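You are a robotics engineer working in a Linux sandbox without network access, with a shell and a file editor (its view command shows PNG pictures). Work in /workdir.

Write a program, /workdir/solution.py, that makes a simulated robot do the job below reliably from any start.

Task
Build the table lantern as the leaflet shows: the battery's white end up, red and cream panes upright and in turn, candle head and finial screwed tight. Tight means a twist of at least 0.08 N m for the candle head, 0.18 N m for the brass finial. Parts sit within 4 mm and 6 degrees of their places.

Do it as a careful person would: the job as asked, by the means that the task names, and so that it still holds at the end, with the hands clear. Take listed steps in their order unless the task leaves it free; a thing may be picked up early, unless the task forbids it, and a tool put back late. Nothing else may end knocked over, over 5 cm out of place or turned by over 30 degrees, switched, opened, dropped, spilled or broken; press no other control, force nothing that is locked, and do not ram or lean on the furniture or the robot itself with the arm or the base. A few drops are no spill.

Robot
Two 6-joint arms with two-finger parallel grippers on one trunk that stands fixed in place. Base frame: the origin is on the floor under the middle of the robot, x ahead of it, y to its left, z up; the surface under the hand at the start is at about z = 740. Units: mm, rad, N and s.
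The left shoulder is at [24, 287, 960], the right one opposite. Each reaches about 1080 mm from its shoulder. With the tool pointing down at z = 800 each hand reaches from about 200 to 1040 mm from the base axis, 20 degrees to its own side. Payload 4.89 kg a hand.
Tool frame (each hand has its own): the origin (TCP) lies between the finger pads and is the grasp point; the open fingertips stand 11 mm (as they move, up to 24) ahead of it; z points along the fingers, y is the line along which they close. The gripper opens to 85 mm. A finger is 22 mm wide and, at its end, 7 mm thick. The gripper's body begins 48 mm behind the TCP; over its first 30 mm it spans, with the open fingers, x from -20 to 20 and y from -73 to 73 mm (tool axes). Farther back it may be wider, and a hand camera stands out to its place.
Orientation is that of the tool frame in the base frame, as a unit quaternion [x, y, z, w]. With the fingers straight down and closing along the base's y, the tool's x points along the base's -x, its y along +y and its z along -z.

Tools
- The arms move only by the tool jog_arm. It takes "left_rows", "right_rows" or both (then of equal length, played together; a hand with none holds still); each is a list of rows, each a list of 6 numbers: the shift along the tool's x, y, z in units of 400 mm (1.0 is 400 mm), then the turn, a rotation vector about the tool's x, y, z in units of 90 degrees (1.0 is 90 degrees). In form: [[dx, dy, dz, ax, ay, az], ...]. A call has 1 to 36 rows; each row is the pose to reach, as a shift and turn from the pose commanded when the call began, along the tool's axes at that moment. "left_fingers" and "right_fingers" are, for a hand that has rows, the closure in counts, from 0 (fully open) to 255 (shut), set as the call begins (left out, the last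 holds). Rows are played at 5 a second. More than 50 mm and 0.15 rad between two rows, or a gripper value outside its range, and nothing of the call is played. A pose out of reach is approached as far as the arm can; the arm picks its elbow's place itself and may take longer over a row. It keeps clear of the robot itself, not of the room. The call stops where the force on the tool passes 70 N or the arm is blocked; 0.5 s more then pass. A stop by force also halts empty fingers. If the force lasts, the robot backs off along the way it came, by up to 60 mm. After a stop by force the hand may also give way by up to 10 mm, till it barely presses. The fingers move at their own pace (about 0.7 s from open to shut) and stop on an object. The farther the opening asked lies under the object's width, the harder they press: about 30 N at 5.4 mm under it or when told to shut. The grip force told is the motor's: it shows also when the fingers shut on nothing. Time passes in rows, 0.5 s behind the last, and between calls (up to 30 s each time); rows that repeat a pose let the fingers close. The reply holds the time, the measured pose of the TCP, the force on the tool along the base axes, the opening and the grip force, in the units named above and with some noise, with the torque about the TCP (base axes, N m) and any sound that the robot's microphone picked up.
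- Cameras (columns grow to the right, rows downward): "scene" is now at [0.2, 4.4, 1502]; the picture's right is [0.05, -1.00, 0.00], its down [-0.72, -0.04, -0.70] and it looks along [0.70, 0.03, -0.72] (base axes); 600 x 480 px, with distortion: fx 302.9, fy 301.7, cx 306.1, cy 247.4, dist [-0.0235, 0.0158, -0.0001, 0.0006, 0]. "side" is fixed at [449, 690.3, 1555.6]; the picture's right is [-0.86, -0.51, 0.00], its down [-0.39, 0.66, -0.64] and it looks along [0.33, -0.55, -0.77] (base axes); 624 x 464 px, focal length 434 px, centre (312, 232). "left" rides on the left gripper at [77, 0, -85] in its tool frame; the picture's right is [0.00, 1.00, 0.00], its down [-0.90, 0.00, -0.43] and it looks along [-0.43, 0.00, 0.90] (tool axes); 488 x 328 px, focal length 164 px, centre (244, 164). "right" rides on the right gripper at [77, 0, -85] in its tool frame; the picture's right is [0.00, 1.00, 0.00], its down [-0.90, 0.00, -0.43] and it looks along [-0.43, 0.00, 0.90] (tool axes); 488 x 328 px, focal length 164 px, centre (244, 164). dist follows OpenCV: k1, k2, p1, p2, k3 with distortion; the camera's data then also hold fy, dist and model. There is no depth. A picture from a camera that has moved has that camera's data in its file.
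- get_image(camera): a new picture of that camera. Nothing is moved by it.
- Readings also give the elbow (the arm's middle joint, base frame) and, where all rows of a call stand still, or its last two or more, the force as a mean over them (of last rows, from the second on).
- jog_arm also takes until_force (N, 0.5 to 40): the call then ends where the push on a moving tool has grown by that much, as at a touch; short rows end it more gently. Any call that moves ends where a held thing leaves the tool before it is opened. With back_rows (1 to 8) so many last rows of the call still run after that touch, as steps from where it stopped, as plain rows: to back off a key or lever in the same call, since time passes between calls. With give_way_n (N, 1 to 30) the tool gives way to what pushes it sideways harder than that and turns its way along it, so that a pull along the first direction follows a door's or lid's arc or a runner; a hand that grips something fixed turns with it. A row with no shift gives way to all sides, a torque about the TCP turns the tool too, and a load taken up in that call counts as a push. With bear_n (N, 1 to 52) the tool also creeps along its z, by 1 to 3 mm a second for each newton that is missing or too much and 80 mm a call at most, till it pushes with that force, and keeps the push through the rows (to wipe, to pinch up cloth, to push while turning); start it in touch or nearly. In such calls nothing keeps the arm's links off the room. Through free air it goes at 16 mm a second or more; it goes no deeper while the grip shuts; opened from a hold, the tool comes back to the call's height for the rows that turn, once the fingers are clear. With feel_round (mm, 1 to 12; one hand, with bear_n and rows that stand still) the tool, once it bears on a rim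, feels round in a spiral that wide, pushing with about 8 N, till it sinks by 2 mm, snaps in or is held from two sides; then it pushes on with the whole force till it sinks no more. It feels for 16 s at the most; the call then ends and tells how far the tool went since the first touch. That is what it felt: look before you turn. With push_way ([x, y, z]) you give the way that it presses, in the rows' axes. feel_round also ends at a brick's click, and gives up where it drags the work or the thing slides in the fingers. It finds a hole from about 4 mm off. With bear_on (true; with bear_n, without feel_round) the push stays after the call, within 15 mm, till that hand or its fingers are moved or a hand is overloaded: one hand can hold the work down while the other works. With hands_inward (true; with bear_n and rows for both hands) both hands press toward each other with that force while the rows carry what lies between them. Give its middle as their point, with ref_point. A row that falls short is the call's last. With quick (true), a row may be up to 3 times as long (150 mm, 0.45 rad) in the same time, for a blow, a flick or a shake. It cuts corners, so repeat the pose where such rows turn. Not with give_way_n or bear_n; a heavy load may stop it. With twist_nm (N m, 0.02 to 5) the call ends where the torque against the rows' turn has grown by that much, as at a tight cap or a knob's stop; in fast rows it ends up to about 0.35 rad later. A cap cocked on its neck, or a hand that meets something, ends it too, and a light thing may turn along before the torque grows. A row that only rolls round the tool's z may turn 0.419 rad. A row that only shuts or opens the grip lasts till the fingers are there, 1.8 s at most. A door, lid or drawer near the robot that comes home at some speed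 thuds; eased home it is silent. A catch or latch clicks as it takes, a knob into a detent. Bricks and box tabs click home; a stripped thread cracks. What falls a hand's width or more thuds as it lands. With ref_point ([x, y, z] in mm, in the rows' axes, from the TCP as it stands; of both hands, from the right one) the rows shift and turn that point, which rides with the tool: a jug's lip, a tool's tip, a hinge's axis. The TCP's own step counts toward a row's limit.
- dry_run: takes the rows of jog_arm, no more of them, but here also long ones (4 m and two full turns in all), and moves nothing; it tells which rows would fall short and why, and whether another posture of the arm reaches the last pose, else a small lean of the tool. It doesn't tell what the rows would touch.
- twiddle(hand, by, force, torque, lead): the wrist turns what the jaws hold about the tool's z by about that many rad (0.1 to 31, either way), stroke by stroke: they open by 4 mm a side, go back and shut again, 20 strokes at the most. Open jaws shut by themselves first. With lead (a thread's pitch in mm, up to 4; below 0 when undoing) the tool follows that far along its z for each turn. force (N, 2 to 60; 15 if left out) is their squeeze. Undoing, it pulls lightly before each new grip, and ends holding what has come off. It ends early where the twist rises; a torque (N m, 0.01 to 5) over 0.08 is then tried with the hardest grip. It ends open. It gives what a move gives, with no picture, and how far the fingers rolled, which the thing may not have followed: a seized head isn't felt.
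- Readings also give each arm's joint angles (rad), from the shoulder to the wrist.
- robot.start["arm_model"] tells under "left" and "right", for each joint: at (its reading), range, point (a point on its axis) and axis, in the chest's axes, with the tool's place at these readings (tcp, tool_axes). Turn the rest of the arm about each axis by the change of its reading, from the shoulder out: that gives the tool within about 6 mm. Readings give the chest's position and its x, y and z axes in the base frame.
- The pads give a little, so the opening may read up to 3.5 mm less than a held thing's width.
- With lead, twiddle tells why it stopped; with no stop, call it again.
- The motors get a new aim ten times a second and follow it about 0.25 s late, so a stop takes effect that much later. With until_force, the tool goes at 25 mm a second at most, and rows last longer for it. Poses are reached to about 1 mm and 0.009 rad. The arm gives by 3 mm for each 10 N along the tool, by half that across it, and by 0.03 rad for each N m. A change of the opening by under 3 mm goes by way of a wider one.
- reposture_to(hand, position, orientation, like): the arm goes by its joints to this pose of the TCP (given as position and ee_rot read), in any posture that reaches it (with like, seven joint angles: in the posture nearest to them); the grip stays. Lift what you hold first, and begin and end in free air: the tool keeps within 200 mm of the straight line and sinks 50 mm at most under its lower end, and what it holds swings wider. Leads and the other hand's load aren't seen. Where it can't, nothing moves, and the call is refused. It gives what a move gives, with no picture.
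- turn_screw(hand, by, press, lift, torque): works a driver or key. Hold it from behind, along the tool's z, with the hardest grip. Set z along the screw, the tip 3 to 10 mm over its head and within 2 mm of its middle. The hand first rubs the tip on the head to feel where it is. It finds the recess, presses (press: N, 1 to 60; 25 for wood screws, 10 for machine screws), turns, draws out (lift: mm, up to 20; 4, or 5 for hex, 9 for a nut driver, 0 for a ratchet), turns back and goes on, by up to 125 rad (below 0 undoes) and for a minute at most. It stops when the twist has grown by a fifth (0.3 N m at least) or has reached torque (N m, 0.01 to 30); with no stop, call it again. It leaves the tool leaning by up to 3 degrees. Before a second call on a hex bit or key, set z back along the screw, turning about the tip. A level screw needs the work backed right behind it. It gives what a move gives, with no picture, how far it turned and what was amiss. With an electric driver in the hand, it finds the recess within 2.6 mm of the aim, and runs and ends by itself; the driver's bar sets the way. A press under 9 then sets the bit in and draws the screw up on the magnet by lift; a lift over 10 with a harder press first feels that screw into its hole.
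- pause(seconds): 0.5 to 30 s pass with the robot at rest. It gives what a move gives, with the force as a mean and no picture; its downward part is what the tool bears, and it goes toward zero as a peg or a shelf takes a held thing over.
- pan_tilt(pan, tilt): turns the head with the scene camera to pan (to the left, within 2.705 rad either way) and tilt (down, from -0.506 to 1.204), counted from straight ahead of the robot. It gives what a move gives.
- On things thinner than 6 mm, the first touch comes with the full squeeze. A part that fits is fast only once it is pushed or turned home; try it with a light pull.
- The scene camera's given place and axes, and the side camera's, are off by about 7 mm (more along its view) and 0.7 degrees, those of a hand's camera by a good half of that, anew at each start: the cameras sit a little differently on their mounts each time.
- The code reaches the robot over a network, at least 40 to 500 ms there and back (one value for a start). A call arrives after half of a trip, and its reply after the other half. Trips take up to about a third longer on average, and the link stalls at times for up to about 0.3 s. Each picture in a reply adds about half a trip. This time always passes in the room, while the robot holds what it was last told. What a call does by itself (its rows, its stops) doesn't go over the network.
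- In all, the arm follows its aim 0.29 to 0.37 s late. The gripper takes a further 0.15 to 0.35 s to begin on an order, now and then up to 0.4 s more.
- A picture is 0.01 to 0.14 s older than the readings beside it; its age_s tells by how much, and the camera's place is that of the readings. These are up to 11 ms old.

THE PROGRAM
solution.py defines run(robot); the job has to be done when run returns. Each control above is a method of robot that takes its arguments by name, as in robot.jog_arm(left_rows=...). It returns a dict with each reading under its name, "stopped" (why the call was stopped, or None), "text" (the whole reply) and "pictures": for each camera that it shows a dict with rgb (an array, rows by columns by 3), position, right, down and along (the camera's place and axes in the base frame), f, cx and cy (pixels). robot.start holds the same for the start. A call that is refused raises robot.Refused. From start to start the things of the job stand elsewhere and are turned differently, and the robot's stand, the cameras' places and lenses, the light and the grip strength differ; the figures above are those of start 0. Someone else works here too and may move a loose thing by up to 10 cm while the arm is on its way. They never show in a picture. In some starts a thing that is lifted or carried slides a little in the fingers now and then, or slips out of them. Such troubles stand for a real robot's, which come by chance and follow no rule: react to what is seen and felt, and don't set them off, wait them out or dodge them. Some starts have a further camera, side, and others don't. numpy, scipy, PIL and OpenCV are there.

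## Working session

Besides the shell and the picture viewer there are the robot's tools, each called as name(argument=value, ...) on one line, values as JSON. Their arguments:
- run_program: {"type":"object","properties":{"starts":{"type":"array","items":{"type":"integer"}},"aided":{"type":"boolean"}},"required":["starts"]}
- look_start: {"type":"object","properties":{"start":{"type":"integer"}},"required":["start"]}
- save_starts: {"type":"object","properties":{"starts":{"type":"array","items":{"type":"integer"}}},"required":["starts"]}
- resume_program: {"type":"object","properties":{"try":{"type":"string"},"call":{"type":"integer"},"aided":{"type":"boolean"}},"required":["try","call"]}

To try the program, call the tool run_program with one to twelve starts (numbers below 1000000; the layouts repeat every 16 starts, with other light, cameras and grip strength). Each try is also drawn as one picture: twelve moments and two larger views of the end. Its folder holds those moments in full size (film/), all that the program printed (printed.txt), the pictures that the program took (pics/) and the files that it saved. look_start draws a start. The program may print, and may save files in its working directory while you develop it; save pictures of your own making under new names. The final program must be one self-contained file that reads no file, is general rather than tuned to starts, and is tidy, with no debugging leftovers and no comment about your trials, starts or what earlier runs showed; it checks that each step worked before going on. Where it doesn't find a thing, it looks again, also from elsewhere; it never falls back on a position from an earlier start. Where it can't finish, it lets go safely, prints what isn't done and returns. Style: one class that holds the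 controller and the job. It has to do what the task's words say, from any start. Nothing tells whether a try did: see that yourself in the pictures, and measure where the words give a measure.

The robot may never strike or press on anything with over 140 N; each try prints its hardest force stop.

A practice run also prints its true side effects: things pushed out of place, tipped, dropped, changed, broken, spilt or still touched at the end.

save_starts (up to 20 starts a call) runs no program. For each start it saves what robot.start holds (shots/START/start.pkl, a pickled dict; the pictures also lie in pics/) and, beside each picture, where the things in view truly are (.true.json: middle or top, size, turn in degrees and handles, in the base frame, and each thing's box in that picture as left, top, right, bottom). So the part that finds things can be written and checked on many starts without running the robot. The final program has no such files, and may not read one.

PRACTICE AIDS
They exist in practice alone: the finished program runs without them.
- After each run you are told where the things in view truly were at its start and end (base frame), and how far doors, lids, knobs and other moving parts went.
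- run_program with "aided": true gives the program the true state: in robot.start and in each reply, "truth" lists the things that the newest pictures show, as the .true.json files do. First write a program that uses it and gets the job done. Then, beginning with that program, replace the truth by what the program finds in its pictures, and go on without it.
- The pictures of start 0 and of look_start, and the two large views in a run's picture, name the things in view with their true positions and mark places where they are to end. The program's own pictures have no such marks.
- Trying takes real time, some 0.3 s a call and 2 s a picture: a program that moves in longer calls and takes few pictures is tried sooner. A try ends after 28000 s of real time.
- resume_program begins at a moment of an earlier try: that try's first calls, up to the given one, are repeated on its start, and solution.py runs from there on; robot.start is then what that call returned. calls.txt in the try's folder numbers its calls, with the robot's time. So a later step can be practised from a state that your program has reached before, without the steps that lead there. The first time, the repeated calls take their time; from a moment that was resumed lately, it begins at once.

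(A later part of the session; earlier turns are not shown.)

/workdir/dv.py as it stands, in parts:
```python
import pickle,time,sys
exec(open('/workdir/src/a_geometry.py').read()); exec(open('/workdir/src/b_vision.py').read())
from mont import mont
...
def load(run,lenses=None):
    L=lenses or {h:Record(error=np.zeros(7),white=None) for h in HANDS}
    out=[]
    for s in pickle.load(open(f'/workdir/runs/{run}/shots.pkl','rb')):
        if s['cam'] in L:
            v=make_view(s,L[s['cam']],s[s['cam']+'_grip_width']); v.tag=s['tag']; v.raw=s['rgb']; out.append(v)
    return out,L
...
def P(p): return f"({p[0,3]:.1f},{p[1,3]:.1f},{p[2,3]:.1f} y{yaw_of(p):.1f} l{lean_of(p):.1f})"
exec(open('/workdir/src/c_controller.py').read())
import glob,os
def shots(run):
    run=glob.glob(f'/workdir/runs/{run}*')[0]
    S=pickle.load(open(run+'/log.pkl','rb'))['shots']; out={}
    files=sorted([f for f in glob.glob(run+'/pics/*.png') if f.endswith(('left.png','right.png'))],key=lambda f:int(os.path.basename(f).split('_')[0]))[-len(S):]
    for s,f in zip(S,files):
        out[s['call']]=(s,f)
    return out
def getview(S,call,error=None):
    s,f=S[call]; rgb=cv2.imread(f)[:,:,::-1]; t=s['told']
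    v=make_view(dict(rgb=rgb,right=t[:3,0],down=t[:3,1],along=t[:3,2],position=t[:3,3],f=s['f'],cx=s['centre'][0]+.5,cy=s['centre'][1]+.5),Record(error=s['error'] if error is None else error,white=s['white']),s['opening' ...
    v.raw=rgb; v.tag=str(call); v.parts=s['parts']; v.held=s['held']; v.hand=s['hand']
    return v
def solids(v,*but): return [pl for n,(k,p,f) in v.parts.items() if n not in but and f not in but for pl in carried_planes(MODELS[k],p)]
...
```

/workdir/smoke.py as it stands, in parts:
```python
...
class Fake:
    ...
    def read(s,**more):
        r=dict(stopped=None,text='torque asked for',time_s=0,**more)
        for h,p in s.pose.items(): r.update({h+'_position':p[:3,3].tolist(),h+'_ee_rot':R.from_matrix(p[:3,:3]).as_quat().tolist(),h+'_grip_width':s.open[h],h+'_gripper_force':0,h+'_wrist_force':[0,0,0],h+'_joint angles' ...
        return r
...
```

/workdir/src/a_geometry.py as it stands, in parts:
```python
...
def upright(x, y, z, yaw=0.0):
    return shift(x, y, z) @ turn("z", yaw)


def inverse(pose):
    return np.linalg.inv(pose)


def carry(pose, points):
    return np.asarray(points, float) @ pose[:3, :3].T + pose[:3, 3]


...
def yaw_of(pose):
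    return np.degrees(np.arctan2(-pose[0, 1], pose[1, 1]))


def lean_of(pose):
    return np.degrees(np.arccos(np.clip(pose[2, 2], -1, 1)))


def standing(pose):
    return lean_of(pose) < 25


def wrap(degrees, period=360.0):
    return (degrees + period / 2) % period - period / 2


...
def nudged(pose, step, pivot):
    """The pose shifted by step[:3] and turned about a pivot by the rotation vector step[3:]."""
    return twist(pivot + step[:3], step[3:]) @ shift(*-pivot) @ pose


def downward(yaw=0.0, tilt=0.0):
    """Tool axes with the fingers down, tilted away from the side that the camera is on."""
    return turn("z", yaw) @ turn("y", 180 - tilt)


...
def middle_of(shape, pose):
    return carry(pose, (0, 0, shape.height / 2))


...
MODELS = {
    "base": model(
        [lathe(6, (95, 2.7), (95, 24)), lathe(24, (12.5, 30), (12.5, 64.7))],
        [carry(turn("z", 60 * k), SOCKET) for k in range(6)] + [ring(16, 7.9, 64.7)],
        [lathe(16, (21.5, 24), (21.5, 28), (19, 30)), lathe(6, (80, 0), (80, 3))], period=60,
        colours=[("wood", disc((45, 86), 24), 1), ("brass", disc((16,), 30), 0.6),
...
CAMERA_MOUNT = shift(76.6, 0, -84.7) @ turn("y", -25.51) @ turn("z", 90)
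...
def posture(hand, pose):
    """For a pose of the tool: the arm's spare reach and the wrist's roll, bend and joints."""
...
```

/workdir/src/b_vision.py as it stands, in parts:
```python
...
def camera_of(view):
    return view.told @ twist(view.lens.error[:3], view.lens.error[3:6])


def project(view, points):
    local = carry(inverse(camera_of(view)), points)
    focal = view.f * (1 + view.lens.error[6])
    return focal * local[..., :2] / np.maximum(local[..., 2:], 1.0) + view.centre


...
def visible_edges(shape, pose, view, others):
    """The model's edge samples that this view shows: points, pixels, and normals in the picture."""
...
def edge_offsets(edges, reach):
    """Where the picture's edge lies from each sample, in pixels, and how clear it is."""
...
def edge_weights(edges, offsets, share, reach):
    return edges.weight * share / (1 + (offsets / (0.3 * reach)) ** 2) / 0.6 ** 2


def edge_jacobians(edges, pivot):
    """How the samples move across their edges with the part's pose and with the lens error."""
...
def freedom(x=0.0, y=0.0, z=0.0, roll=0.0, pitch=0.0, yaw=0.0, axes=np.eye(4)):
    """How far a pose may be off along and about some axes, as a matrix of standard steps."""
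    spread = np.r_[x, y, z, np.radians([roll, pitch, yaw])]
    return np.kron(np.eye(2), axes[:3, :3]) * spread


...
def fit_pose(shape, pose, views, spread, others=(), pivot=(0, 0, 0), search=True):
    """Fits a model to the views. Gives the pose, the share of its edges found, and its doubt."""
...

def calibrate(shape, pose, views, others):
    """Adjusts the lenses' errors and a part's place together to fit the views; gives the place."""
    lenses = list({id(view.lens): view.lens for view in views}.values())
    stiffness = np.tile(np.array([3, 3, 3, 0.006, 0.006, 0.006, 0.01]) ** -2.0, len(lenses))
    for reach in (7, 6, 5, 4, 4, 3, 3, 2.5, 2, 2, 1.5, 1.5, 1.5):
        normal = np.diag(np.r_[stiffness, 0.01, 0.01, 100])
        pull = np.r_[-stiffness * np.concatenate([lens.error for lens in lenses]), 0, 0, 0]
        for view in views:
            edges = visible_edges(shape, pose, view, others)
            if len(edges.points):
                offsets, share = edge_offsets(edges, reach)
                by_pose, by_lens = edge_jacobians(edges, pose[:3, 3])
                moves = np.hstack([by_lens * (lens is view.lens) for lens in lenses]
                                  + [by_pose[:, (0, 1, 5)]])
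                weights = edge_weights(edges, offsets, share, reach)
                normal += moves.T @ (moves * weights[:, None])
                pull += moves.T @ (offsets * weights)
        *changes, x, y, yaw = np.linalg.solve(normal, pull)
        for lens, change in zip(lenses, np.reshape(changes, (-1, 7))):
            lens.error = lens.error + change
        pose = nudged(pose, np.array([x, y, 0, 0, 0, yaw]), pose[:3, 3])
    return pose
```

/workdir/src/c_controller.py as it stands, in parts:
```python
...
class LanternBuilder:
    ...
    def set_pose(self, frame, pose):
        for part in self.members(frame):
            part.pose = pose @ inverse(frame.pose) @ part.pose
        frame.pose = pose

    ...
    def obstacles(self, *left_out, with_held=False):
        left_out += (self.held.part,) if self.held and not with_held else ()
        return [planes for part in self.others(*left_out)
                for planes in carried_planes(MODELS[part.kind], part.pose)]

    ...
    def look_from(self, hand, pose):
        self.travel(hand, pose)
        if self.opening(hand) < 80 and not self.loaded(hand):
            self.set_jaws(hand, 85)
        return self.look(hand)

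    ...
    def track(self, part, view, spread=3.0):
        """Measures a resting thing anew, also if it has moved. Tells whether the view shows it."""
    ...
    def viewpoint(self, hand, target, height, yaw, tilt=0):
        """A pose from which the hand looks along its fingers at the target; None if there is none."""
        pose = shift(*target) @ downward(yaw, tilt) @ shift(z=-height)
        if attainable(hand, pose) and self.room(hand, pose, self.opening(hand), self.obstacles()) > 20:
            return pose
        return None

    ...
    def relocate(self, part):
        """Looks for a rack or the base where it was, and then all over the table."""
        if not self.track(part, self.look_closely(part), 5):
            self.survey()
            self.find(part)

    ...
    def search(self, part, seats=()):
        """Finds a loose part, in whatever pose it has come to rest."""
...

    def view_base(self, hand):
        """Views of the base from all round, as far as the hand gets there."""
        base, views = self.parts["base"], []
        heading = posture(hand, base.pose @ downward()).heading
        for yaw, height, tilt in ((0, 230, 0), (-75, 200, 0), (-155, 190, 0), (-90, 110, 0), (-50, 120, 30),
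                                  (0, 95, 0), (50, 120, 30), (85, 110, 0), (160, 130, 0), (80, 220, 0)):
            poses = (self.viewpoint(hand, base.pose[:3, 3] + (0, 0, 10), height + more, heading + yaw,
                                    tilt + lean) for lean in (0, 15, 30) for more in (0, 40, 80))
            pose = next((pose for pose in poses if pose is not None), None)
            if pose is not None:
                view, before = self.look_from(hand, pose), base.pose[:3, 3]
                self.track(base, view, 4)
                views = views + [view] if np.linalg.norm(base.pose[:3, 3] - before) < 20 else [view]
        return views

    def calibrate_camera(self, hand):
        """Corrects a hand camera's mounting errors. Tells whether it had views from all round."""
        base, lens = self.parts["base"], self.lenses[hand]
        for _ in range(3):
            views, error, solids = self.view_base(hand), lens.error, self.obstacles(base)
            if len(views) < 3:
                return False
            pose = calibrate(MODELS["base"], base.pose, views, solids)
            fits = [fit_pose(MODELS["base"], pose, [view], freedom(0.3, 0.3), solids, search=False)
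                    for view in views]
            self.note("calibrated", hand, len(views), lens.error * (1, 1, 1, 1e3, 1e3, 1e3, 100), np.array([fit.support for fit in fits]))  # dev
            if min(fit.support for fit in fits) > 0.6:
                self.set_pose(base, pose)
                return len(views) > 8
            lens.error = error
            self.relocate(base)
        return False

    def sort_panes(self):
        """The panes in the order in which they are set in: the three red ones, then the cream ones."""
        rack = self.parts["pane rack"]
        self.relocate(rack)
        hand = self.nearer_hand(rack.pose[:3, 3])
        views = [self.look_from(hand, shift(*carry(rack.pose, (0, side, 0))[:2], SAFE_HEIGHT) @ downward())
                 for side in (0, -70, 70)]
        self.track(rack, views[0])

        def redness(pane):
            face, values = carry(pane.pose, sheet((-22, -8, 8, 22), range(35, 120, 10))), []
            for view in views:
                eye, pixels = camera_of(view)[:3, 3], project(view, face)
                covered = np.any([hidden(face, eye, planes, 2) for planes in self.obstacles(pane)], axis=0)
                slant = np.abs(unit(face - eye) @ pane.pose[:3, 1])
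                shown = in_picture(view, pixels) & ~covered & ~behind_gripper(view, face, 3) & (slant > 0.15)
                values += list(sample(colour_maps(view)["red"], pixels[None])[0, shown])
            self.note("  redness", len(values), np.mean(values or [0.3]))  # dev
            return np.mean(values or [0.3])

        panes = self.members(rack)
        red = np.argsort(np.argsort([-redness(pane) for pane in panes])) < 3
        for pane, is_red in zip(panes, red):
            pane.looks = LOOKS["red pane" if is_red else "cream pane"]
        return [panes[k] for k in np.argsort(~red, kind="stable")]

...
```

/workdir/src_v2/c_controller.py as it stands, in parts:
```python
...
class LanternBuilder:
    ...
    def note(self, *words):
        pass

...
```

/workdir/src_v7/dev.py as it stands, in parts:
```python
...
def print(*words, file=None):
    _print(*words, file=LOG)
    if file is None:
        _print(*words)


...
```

```bash
cd /workdir; export OMP_NUM_THREADS=1 OPENBLAS_NUM_THREADS=1; python3 - <<'E'
def sub(path, old, new):
    s=open(path).read(); assert s.count(old)==1,(s.count(old),old); open(path,'w').write(s.replace(old,new))
A,B,C='src/a_geometry.py','src/b_vision.py','src/c_controller.py'
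s=open(B).read(); s=s[:s.index('def calibrate(')]+'''def calibrate(shape, views, poses, others):
    """Adjusts a lens's error and a part's place together, and gives that place.

    It first matches the poses at which each view by itself shows the part, and then the edges.
    """
    lens, pose = views[0].lens, poses[-1]
    as_told = [Record(**{**vars(view), "lens": Record(error=lens.error)}) for view in views]
    stiffness = np.array([3, 3, 5, 0.006, 0.006, 0.006, 0.003]) ** -2.0
    for stage, reach in enumerate((40, 15, 6, 4, 3, 3, 2.5, 2, 2, 1.5, 1.5, 1.5)):
        normal, pull = np.diag(np.r_[stiffness, 0.01, 0.01, 100]), np.r_[-stiffness * lens.error, 0, 0, 0]
        for view, told, own in zip(views, as_told, poses):
            edges = visible_edges(shape, pose, view, others)
            if not len(edges.points):
                continue
            if stage < 3:
                pixels = project(told, carry(own @ inverse(pose), edges.points))
                offsets, share = ((pixels - edges.pixels) * edges.normals).sum(axis=1), 0.02
            else:
                offsets, share = edge_offsets(edges, reach)
            by_pose, by_lens = edge_jacobians(edges, pose[:3, 3])
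            moves, weights = np.c_[by_lens, by_pose[:, (0, 1, 5)]], edge_weights(edges, offsets, share, reach)
            normal += moves.T @ (moves * weights[:, None])
            pull += moves.T @ (offsets * weights)
        *change, x, y, yaw = np.linalg.solve(normal, pull)
        lens.error = lens.error + change
        pose = nudged(pose, np.array([x, y, 0, 0, 0, yaw]), pose[:3, 3])
    return pose
'''; open(B,'w').write(s)
sub(C,'''            pose = calibrate(MODELS["base"], base.pose, views, solids)
''','''            pose = calibrate(MODELS["base"], views, [view.base for view in views], solids)
''')
E
cat > t38.py <<'E'
from dv import *
import re
from multiprocessing import Pool
def cases():
    for run in sorted(glob.glob('/workdir/runs/03[02]*')+glob.glob('/workdir/runs/02[56]*')):
        T=open(run+'/log.txt').read()
        for m in re.finditer(r'\[(\d+)\] calibrated (\w+) (\d+) \[(.*?)\] \[(.*?)\]',T):
            tr={}
            for x in re.finditer(r'\[(\d+)\]   track base \((\S+),(\S+),(\S+) y(\S+) l',T[:m.start()]): tr[int(x[1])]=upright(*map(float,x.group(2,3,4,5)))
            cs=sorted(tr)[-int(m[3]):]
            yield os.path.basename(run),cs,[tr[c] for c in cs],np.array(m[4].split(),float),np.array(m[5].split(),float),m[2]
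def one(a):
    run,cs,poses,old,sup,hand=a; S=shots(run); views=[getview(S,c) for c in cs]; L=views[0].lens
    for v in views: v.lens=L
    sol=solids(views[-1],'base'); p=calibrate(MODELS['base'],views,poses,sol)
    new=np.array([fit_pose(MODELS["base"], p, [v], freedom(0.3, 0.3), sol, search=False).support for v in views])
    return run,hand,len(cs),old,L.error*(1,1,1,1e3,1e3,1e3,100),sup.min(),new.min(),sup.mean(),new.mean()
if __name__=='__main__':
    R=Pool(2).map(one,list(cases()))
    for r in R:
        if min(r[5],r[6])<0.66 or abs(r[7]-r[8])>0.04: print(*r[:3],r[4],np.array(r[5:]))
    print(len(R),np.mean([r[5:] for r in R],axis=0),np.median([abs(r[3]-r[4]) for r in R if r[2]>8],axis=0))
E
time python3 t38.py
```

```text
025_start29 right 7 [ 1.75  0.1  -1.06  7.88 -2.55 -3.37  0.45] [0.58 0.58 0.86 0.87]
025_start31 right 4 [ -0.64   6.58  -5.38   6.59 -16.48  -3.77   0.03] [0.84 0.47 0.88 0.56]
025_start37 right 4 [ 5.57 -3.11 -1.13 -3.86 -3.81 -3.83 -0.12] [0.43 0.46 0.61 0.52]
025_start37 right 4 [-0.79 -5.85 -2.77 -4.2  11.03 -6.88  0.17] [0.48 0.51 0.59 0.55]
025_start37 right 4 [-0.71 -1.29  1.39  8.47 -0.28 -8.5   0.51] [0.71 0.49 0.84 0.63]
026_start47 right 5 [-0.88  6.65  8.68  1.92  5.84  2.23 -0.04] [0.39 0.86 0.54 0.88]
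026_start47 right 5 [-1.09  6.73  8.48  2.04  6.28  1.59  0.01] [0.36 0.86 0.54 0.87]
026_start47 right 5 [-1.06  6.77  8.57  2.49  6.14  1.21 -0.1 ] [0.39 0.86 0.54 0.88]
026_start47 right 10 [-0.92  7.25  8.04  3.89  3.31  7.76  0.23] [0.6  0.81 0.74 0.87]
030_start66 right 4 [  2.38  -4.66   2.53 -12.67  -4.58  -0.73   0.48] [0.88 0.78 0.9  0.85]
030_start72 right 4 [3.29 2.85 4.81 5.19 3.09 2.2  0.31] [0.68 0.88 0.82 0.91]
032_start75 right 4 [ 0.22 -4.01  0.99  1.77  9.63 -1.05  0.07] [0.84 0.71 0.9  0.86]
032_start77 left 10 [-0.06  3.99 -9.1  13.54 -5.33 -3.47 -0.38] [0.88 0.76 0.92 0.87]
032_start82 left 10 [-1.17  5.78  3.3  -3.22 -7.37  0.29  0.04] [0.19 0.86 0.43 0.89]
032_start82 left 10 [-1.27  5.95  3.22 -2.4  -7.07  1.48  0.09] [0.14 0.84 0.44 0.89]
032_start82 left 10 [-0.83  6.06  3.17 -2.38 -8.35  0.64  0.12] [0.19 0.84 0.45 0.89]
032_start82 right 4 [ 2.81  2.79 -5.82  2.17 -1.18 -4.14 -0.65] [0.83 0.54 0.9  0.75]
032_start82 left 10 [-1.38  5.77  3.24 -3.16 -6.13 -1.36  0.15] [0.17 0.86 0.43 0.89]
032_start82 left 10 [-0.88  5.71  3.11 -3.25 -7.88  1.    0.21] [0.26 0.86 0.49 0.89]
032_start82 left 10 [-0.93  5.76  3.41 -3.37 -7.67 -0.07  0.09] [0.18 0.85 0.44 0.89]
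032_start84 right 4 [  1.47   5.33  -1.66   7.45 -15.86  -8.34  -0.48] [0.47 0.5  0.7  0.67]
152 [0.8  0.83 0.87 0.89] [0.01 0.04 0.18 0.12 0.05 0.07 0.08]
real	2m24.747s
user	4m37.491s
sys	0m2.907s
```

```bash
cd /workdir; export OMP_NUM_THREADS=1 OPENBLAS_NUM_THREADS=1; python3 - <<'E'
def sub(path, old, new):
    s=open(path).read(); assert s.count(old)==1,(s.count(old),old); open(path,'w').write(s.replace(old,new))
A,B,C='src/a_geometry.py','src/b_vision.py','src/c_controller.py'
s=open(B).read(); s=s[:s.index('def calibrate(')]+'''def adjust_lens(shape, pose, views, others, reach, sightings=None):
    """One step that adjusts the lens error and a part's place together; gives the new place.

    It matches the edges in the views or, with sightings, where each view showed the whole part.
    """
    lens, stiffness = views[0].lens, np.array([3, 3, 5, 0.006, 0.006, 0.006, 0.003]) ** -2.0
    normal, pull = np.diag(np.r_[stiffness, 0.01, 0.01, 100]), np.r_[-stiffness * lens.error, 0, 0, 0]
    for index, view in enumerate(views):
        edges = visible_edges(shape, pose, view, others)
        if not len(edges.points):
            continue
        if sightings:
            shown = camera_of(view) @ sightings[index] @ inverse(pose)
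            pixels = project(view, carry(shown, edges.points))
            offsets, share = ((pixels - edges.pixels) * edges.normals).sum(axis=1), 0.02
        else:
            offsets, share = edge_offsets(edges, reach)
        by_pose, by_lens = edge_jacobians(edges, pose[:3, 3])
        moves, weights = np.c_[by_lens, by_pose[:, (0, 1, 5)]], edge_weights(edges, offsets, share, reach)
        normal += moves.T @ (moves * weights[:, None])
        pull += moves.T @ (offsets * weights)
    *change, x, y, yaw = np.linalg.solve(normal, pull)
    lens.error = lens.error + change
    return nudged(pose, np.array([x, y, 0, 0, 0, yaw]), pose[:3, 3])


def calibrate(shape, views, poses, others):
    """The lens error and the place that best explain the views, each of which gave one of the poses."""
    lens, results = views[0].lens, []
    first = lens.error
    sightings = [inverse(camera_of(view)) @ pose for view, pose in zip(views, poses)]
    for rough, depth in ((True, 0), (False, 0), (True, 7), (True, -7)):
        pose, lens.error = poses[-1], first
        for reach in (40, 15, 6) if rough else ():
            pose = adjust_lens(shape, pose, views, others, reach, sightings)
        lens.error = lens.error + depth * np.eye(7)[2]
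        for reach in (7, 6, 5, 4, 4, 3, 3, 2.5, 2, 2, 1.5, 1.5, 1.5):
            pose = adjust_lens(shape, pose, views, others, reach)
        supports = [fit_pose(shape, pose, [view], freedom(0.3, 0.3), others, search=False).support
                    for view in views]
        results.append(Record(error=lens.error, pose=pose, support=np.mean(supports), worst=min(supports)))
        if min(supports) > 0.82:
            break
    lens.error = first
    return max(results, key=lambda result: result.support)
'''; open(B,'w').write(s)
s=open(C).read(); i=s.index('    def view_base('); j=s.index('    def sort_panes(')
s=s[:i]+'''    def view_base(self, hand):
        """Views of the base from all round, as far as the hand gets there, and its pose in each."""
        base, views, seen = self.parts["base"], [], []
        heading = posture(hand, base.pose @ downward()).heading
        for yaw, height, tilt in ((0, 230, 0), (-75, 200, 0), (-155, 190, 0), (-90, 110, 0), (-50, 120, 30),
                                  (0, 95, 0), (50, 120, 30), (85, 110, 0), (160, 130, 0), (80, 220, 0)):
            poses = (self.viewpoint(hand, base.pose[:3, 3] + (0, 0, 10), height + more, heading + yaw,
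                                    tilt + lean) for lean in (0, 15, 30) for more in (0, 40, 80))
            pose = next((pose for pose in poses if pose is not None), None)
            if pose is not None:
                view, before = self.look_from(hand, pose), base.pose[:3, 3]
                self.track(base, view, 4)
                if np.linalg.norm(base.pose[:3, 3] - before) > 20:
                    views, seen = [], []
                views.append(view)
                seen.append(base.pose)
        return views, seen

    def calibrate_camera(self, hand):
        """Corrects a hand camera's mounting errors. Tells whether it had views from all round."""
        base = self.parts["base"]
        for _ in range(3):
            views, poses = self.view_base(hand)
            if len(views) < 3:
                return False
            fit = calibrate(MODELS["base"], views, poses, self.obstacles(base))
            self.note("calibrated", hand, len(views), fit.error * (1, 1, 1, 1e3, 1e3, 1e3, 100), np.array([fit.worst, fit.support]))  # dev
            if fit.support > 0.75 and fit.worst > 0.5:
                self.lenses[hand].error = fit.error
                self.set_pose(base, fit.pose)
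                return len(views) > 8
            self.relocate(base)
        return False

'''+s[j:]; open(C,'w').write(s)
s=open('t38.py').read()
s=s.replace("p=calibrate(MODELS['base'],views,poses,sol)","f=calibrate(MODELS['base'],views,poses,sol); p=f.pose; L.error=f.error")
open('t38.py','w').write(s)
E
time python3 t38.py
```

```text
025_start29 right 7 [ 1.74  0.11 -1.04  7.9  -2.5  -3.52  0.44] [0.58 0.58 0.86 0.87]
025_start34 right 4 [-1.45 -1.54  2.52  5.57  0.98 -2.69  0.31] [0.77 0.86 0.86 0.91]
025_start37 right 4 [  0.64  -6.78   3.76  -5.76  -7.53 -17.29   0.21] [0.43 0.54 0.61 0.66]
025_start37 right 4 [-3.02 -4.72  3.33  6.25 -7.42 -0.17  0.25] [0.48 0.72 0.59 0.83]
026_start47 right 5 [-0.85  6.65  8.67  1.92  5.67  2.53 -0.04] [0.39 0.86 0.54 0.88]
026_start47 right 5 [-1.1   6.74  8.49  2.05  6.29  1.61  0.  ] [0.36 0.86 0.54 0.88]
026_start47 right 5 [-1.06  6.79  8.57  2.53  6.09  1.37 -0.09] [0.39 0.86 0.54 0.88]
026_start47 right 10 [-0.91  7.27  7.99  3.91  3.25  7.87  0.26] [0.6  0.81 0.74 0.87]
030_start72 right 4 [3.29 2.85 4.81 5.2  3.1  2.17 0.31] [0.68 0.88 0.82 0.91]
032_start82 left 10 [-1.19  5.79  3.32 -3.2  -7.31  0.21  0.03] [0.19 0.86 0.43 0.89]
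032_start82 left 10 [-1.28  5.95  3.23 -2.39 -7.    1.33  0.09] [0.14 0.84 0.44 0.89]
032_start82 left 10 [-0.84  6.05  3.17 -2.39 -8.33  0.69  0.12] [0.19 0.84 0.45 0.89]
032_start82 left 10 [-1.39  5.78  3.23 -3.12 -6.06 -1.41  0.16] [0.17 0.85 0.43 0.89]
032_start82 left 10 [-0.89  5.71  3.12 -3.24 -7.84  0.93  0.2 ] [0.26 0.86 0.49 0.89]
032_start82 left 10 [-0.93  5.75  3.42 -3.39 -7.67 -0.09  0.09] [0.18 0.85 0.44 0.89]
032_start84 right 4 [ 2.11  5.09 -7.01  5.85 -3.89  4.14  0.21] [0.47 0.84 0.7  0.87]
152 [0.8  0.84 0.87 0.9 ] [0.01 0.03 0.17 0.12 0.04 0.07 0.08]
real	5m19.815s
user	10m11.057s
sys	0m2.293s
```

```bash
cd /workdir; export OMP_NUM_THREADS=1 OPENBLAS_NUM_THREADS=1; cat > t39.py <<'E'
from dv import *
import re
for run in sorted(glob.glob('/workdir/runs/032*')+glob.glob('/workdir/runs/026*')):
    S=shots(os.path.basename(run)); T=open(run+'/log.txt').read(); last=None; rows=[]
    for c,(s,f) in S.items():
        if s['held'] and s['held'][0].startswith('pane') and s['opening']>50:
            p=s['told']@inverse(CAMERA_MOUNT)@s['held'][2]
            if not standing(p): continue
            m=middle_of(MODELS['pane'],p); t=min([t for t in s['truth'] if 'pane' in t['name'] and 'centre' in t],key=lambda t:np.linalg.norm(t['centre']-m))
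            d=re.search(r'\[%d\] DOWN pane (\d+) (\w+) .*(\[.*?\])'%c,T)
            if last!=s['held'][0]: rows.append([]); last=s['held'][0]
            rows[-1].append(f"{run[-11:]} {c} {s['held'][0]} err {p[:3,:3].T@(t['centre']-m)} tilt {t['tilt']} dyaw {wrap(t['yaw']-yaw_of(p),180):.0f} toolean {lean_of(s['told']@inverse(CAMERA_MOUNT)):.0f} {d and d.group(1,2,3)}")
    for r in rows: print(r[0]); print(r[min(1,len(r)-1)]); len(r)>2 and print(r[-1]); print()
E
python3 t39.py | grep -v "^$" | cut -c1-150
```

```text
026_start42 844 pane 5 err [ 0.25  0.04 -0.48] tilt 0 dyaw 0 toolean 120 None
026_start42 850 pane 5 err [-0.05  0.24  1.49] tilt 0 dyaw 0 toolean 120 ('0', 'False', '[ 0.34 -1.75 42.67]')
026_start48 724 pane 5 err [ 0.22 -0.17 -0.72] tilt 0 dyaw -0 toolean 105 None
026_start48 731 pane 5 err [ 0.37 -0.34  0.46] tilt 0 dyaw -0 toolean 105 ('0', 'False', '[ 0.07  1.51 43.2 ]')
032_start75 806 pane 4 err [ 0.12 -0.69 -1.68] tilt 1 dyaw -1 toolean 108 None
032_start75 812 pane 4 err [ 0.48 -0.89 -1.55] tilt 1 dyaw -0 toolean 107 ('0', 'False', '[ 0.71  0.14 42.89]')
032_start76 656 pane 1 err [-0.19 -0.22 -0.58] tilt 0 dyaw 0 toolean 105 None
032_start76 663 pane 1 err [-0.13  0.02 -0.04] tilt 0 dyaw 0 toolean 105 ('0', 'False', '[ 2.25  1.33 41.68]')
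032_start77 471 pane 2 err [-0.71  0.45 -1.06] tilt 0 dyaw -1 toolean 120 None
032_start77 479 pane 2 err [-0.71  1.22  1.36] tilt 0 dyaw -0 toolean 121 ('0', 'False', '[-0.4  -1.11 42.12]')
032_start77 587 pane 3 err [-0.1  -0.71  0.34] tilt 0 dyaw -0 toolean 105 None
032_start77 592 pane 3 err [-0.02 -0.97  1.23] tilt 0 dyaw -0 toolean 105 ('0', 'False', '[ 0.25  1.75 41.38]')
032_start78 827 pane 4 err [ 0.77  0.18 -0.22] tilt 1 dyaw 0 toolean 105 None
032_start78 833 pane 4 err [-0.24  0.   -0.64] tilt 0 dyaw 0 toolean 105 ('0', 'False', '[ 0.15 -0.28 41.15]')
032_start80 413 pane 0 err [-0.32  0.47 -0.24] tilt 0 dyaw -0 toolean 148 None
032_start80 420 pane 0 err [-0.79  0.19  0.03] tilt 1 dyaw -0 toolean 149 ('0', 'False', '[-0.72 -1.48 40.26]')
032_start80 603 pane 4 err [ 0.3  -3.42 -0.6 ] tilt 3 dyaw 1 toolean 104 None
032_start80 607 pane 4 err [ 1.16 -4.18  0.28] tilt 3 dyaw 1 toolean 104 ('0', 'True', '[ -1.69  -0.51 126.19]')
032_start80 674 pane 4 err [ 1.94 -3.64  0.18] tilt 3 dyaw 1 toolean 104 ('10', 'False', '[ 0.18 -6.23 42.43]')
032_start81 485 pane 0 err [-0.23  0.2  -0.45] tilt 0 dyaw 0 toolean 135 None
032_start81 491 pane 0 err [-0.19 -1.44  0.13] tilt 0 dyaw -0 toolean 135 ('0', 'False', '[ 0.7  -1.89 41.72]')
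032_start82 804 pane 2 err [-0.37 -0.24  0.49] tilt 0 dyaw -1 toolean 105 None
032_start82 809 pane 2 err [ 0.25 -0.49  0.86] tilt 0 dyaw -1 toolean 105 ('0', 'False', '[-0.4  -2.4  41.69]')
032_start83 621 pane 4 err [-0.62 -2.11 -3.77] tilt 1 dyaw -1 toolean 107 None
032_start83 627 pane 4 err [-0.35 -2.75 -1.4 ] tilt 1 dyaw -1 toolean 107 ('0', 'False', '[ 1.41 -0.04 41.84]')
032_start85 459 pane 0 err [ 0.29  0.17 -0.42] tilt 0 dyaw 0 toolean 135 None
032_start85 464 pane 0 err [ 0.23 -0.47  0.01] tilt 0 dyaw -1 toolean 135 ('0', 'False', '[-0.4  -1.38 41.51]')
032_start85 685 pane 5 err [-0.86 -0.62 -0.09] tilt 0 dyaw -0 toolean 120 None
032_start85 692 pane 5 err [ 0.05 -0.79  0.22] tilt 0 dyaw -0 toolean 120 ('0', 'False', '[ 2.12  0.42 42.31]')
```

```bash
cd /workdir; grep "^\[69[0-9]\]" runs/032_start85/log.txt | cut -c1-140; python3 - <<'E'
import pickle
S=pickle.load(open('runs/032_start85/log.pkl','rb'))['shots']
for s in S:
    if 685<=s['call']<=730: print(s['call'],[(t['centre'],t['yaw'],t['tilt']) for t in s['truth'] if 'cream' in t['name'] and abs(t['centre'][1]-57)<20])
E
```

```text
[692]   track base (643.4,113.6,740.0 y-22.8 l0.0) s0.76 n543 [-0.17  0.04]
[692]   in hand 0.0 1.09 [0.97] pinch [-0.76 -0.1   0.08] foot [-0.68 -0.47  0.23] [0.03 0.09 0.22]
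[692] DOWN pane 0 False [ -0.07  -0.36 128.99] [ 2.12  0.42 42.31]
[695]   track base (643.5,112.6,740.0 y-22.7 l0.0) s0.63 n741 [ 0.13 -0.95]
[695] SEATED pane (680.7,64.5,766.3 y36.9 l1.0) s0.74 n108 [-0.98  2.    0.3 ]
[695] MARK pane 5 t 1850.4
[695] plan crown 1 6 ('left', '(-0.0,-0.0,54.2 y60.0 l180.0)', '(700.9,503.9,794.2 y34.5 l180.0)', 1)
[699]   track crown (700.0,504.0,740.0 y-25.2 l0.0) s0.90 n104 [-0.85  0.09]
685 [([681.0, 61.0, 988.0], 38.0, 0)]
692 [([683.0, 64.0, 871.0], 37.0, 0)]
695 [([684.0, 61.0, 846.0], 36.0, 4)]
699 [([684.0, 61.0, 846.0], 36.0, 4)]
701 [([684.0, 61.0, 846.0], 36.0, 4)]
712 [([684.0, 61.0, 846.0], 36.0, 4)]
721 [([685.0, 58.0, 844.0], 39.0, 5)]
723 [([685.0, 58.0, 844.0], 39.0, 5)]
725 [([685.0, 58.0, 844.0], 39.0, 5)]
729 [([685.0, 58.0, 844.0], 39.0, 5)]
```

```bash
cd /workdir; ls; wc -l src/*.py; ls runs | tail -20
```

```text
build.py
c1.py
cal0.py
cal1.py
crop.py
dv.py
ev.py
full.py
lens0.pkl
lg.py
lib0.py
lib1.py
log.txt
m1.py
m2.py
m3.py
m4.py
mont.py
mount0_left.npy
mount0_right.npy
pics
rs.sh
runs
s1.py
s10.py
s2.py
s3.py
s4.py
s5.py
s5a.py
s6.py
s7.py
s8.py
s9.py
shots
show.py
smoke.py
solution.py
src
src_v1
src_v2
src_v3
src_v4
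src_v5
src_v6
src_v7
start0
sv.py
sx.py
t1.py
t10.py
t11.py
t12.py
t13.py
t14.py
t15.py
t16.py
t17.py
t18.py
t19.py
t2.py
t20.py
t21.py
t22.py
t23.py
t24.py
t25.py
t26.py
t27.py
t28.py
t29.py
t3.py
t30.py
t31.py
t32.py
t33.py
t34.py
t35.py
t36.py
t37.py
t38.py
t39.py
t4.py
t5.py
t6.py
t7.py
t8.py
t9.py
truth.py
v
vis0.py
   460 src/a_geometry.py
   420 src/b_vision.py
  1141 src/c_controller.py
    93 src/dev.py
     4 src/run.py
  2118 total
030_start68
030_start69
030_start70
030_start71
030_start72
030_start73
030_start74
031_start0
032_start75
032_start76
032_start77
032_start78
032_start79
032_start80
032_start81
032_start82
032_start83
032_start84
032_start85
032_start86
```

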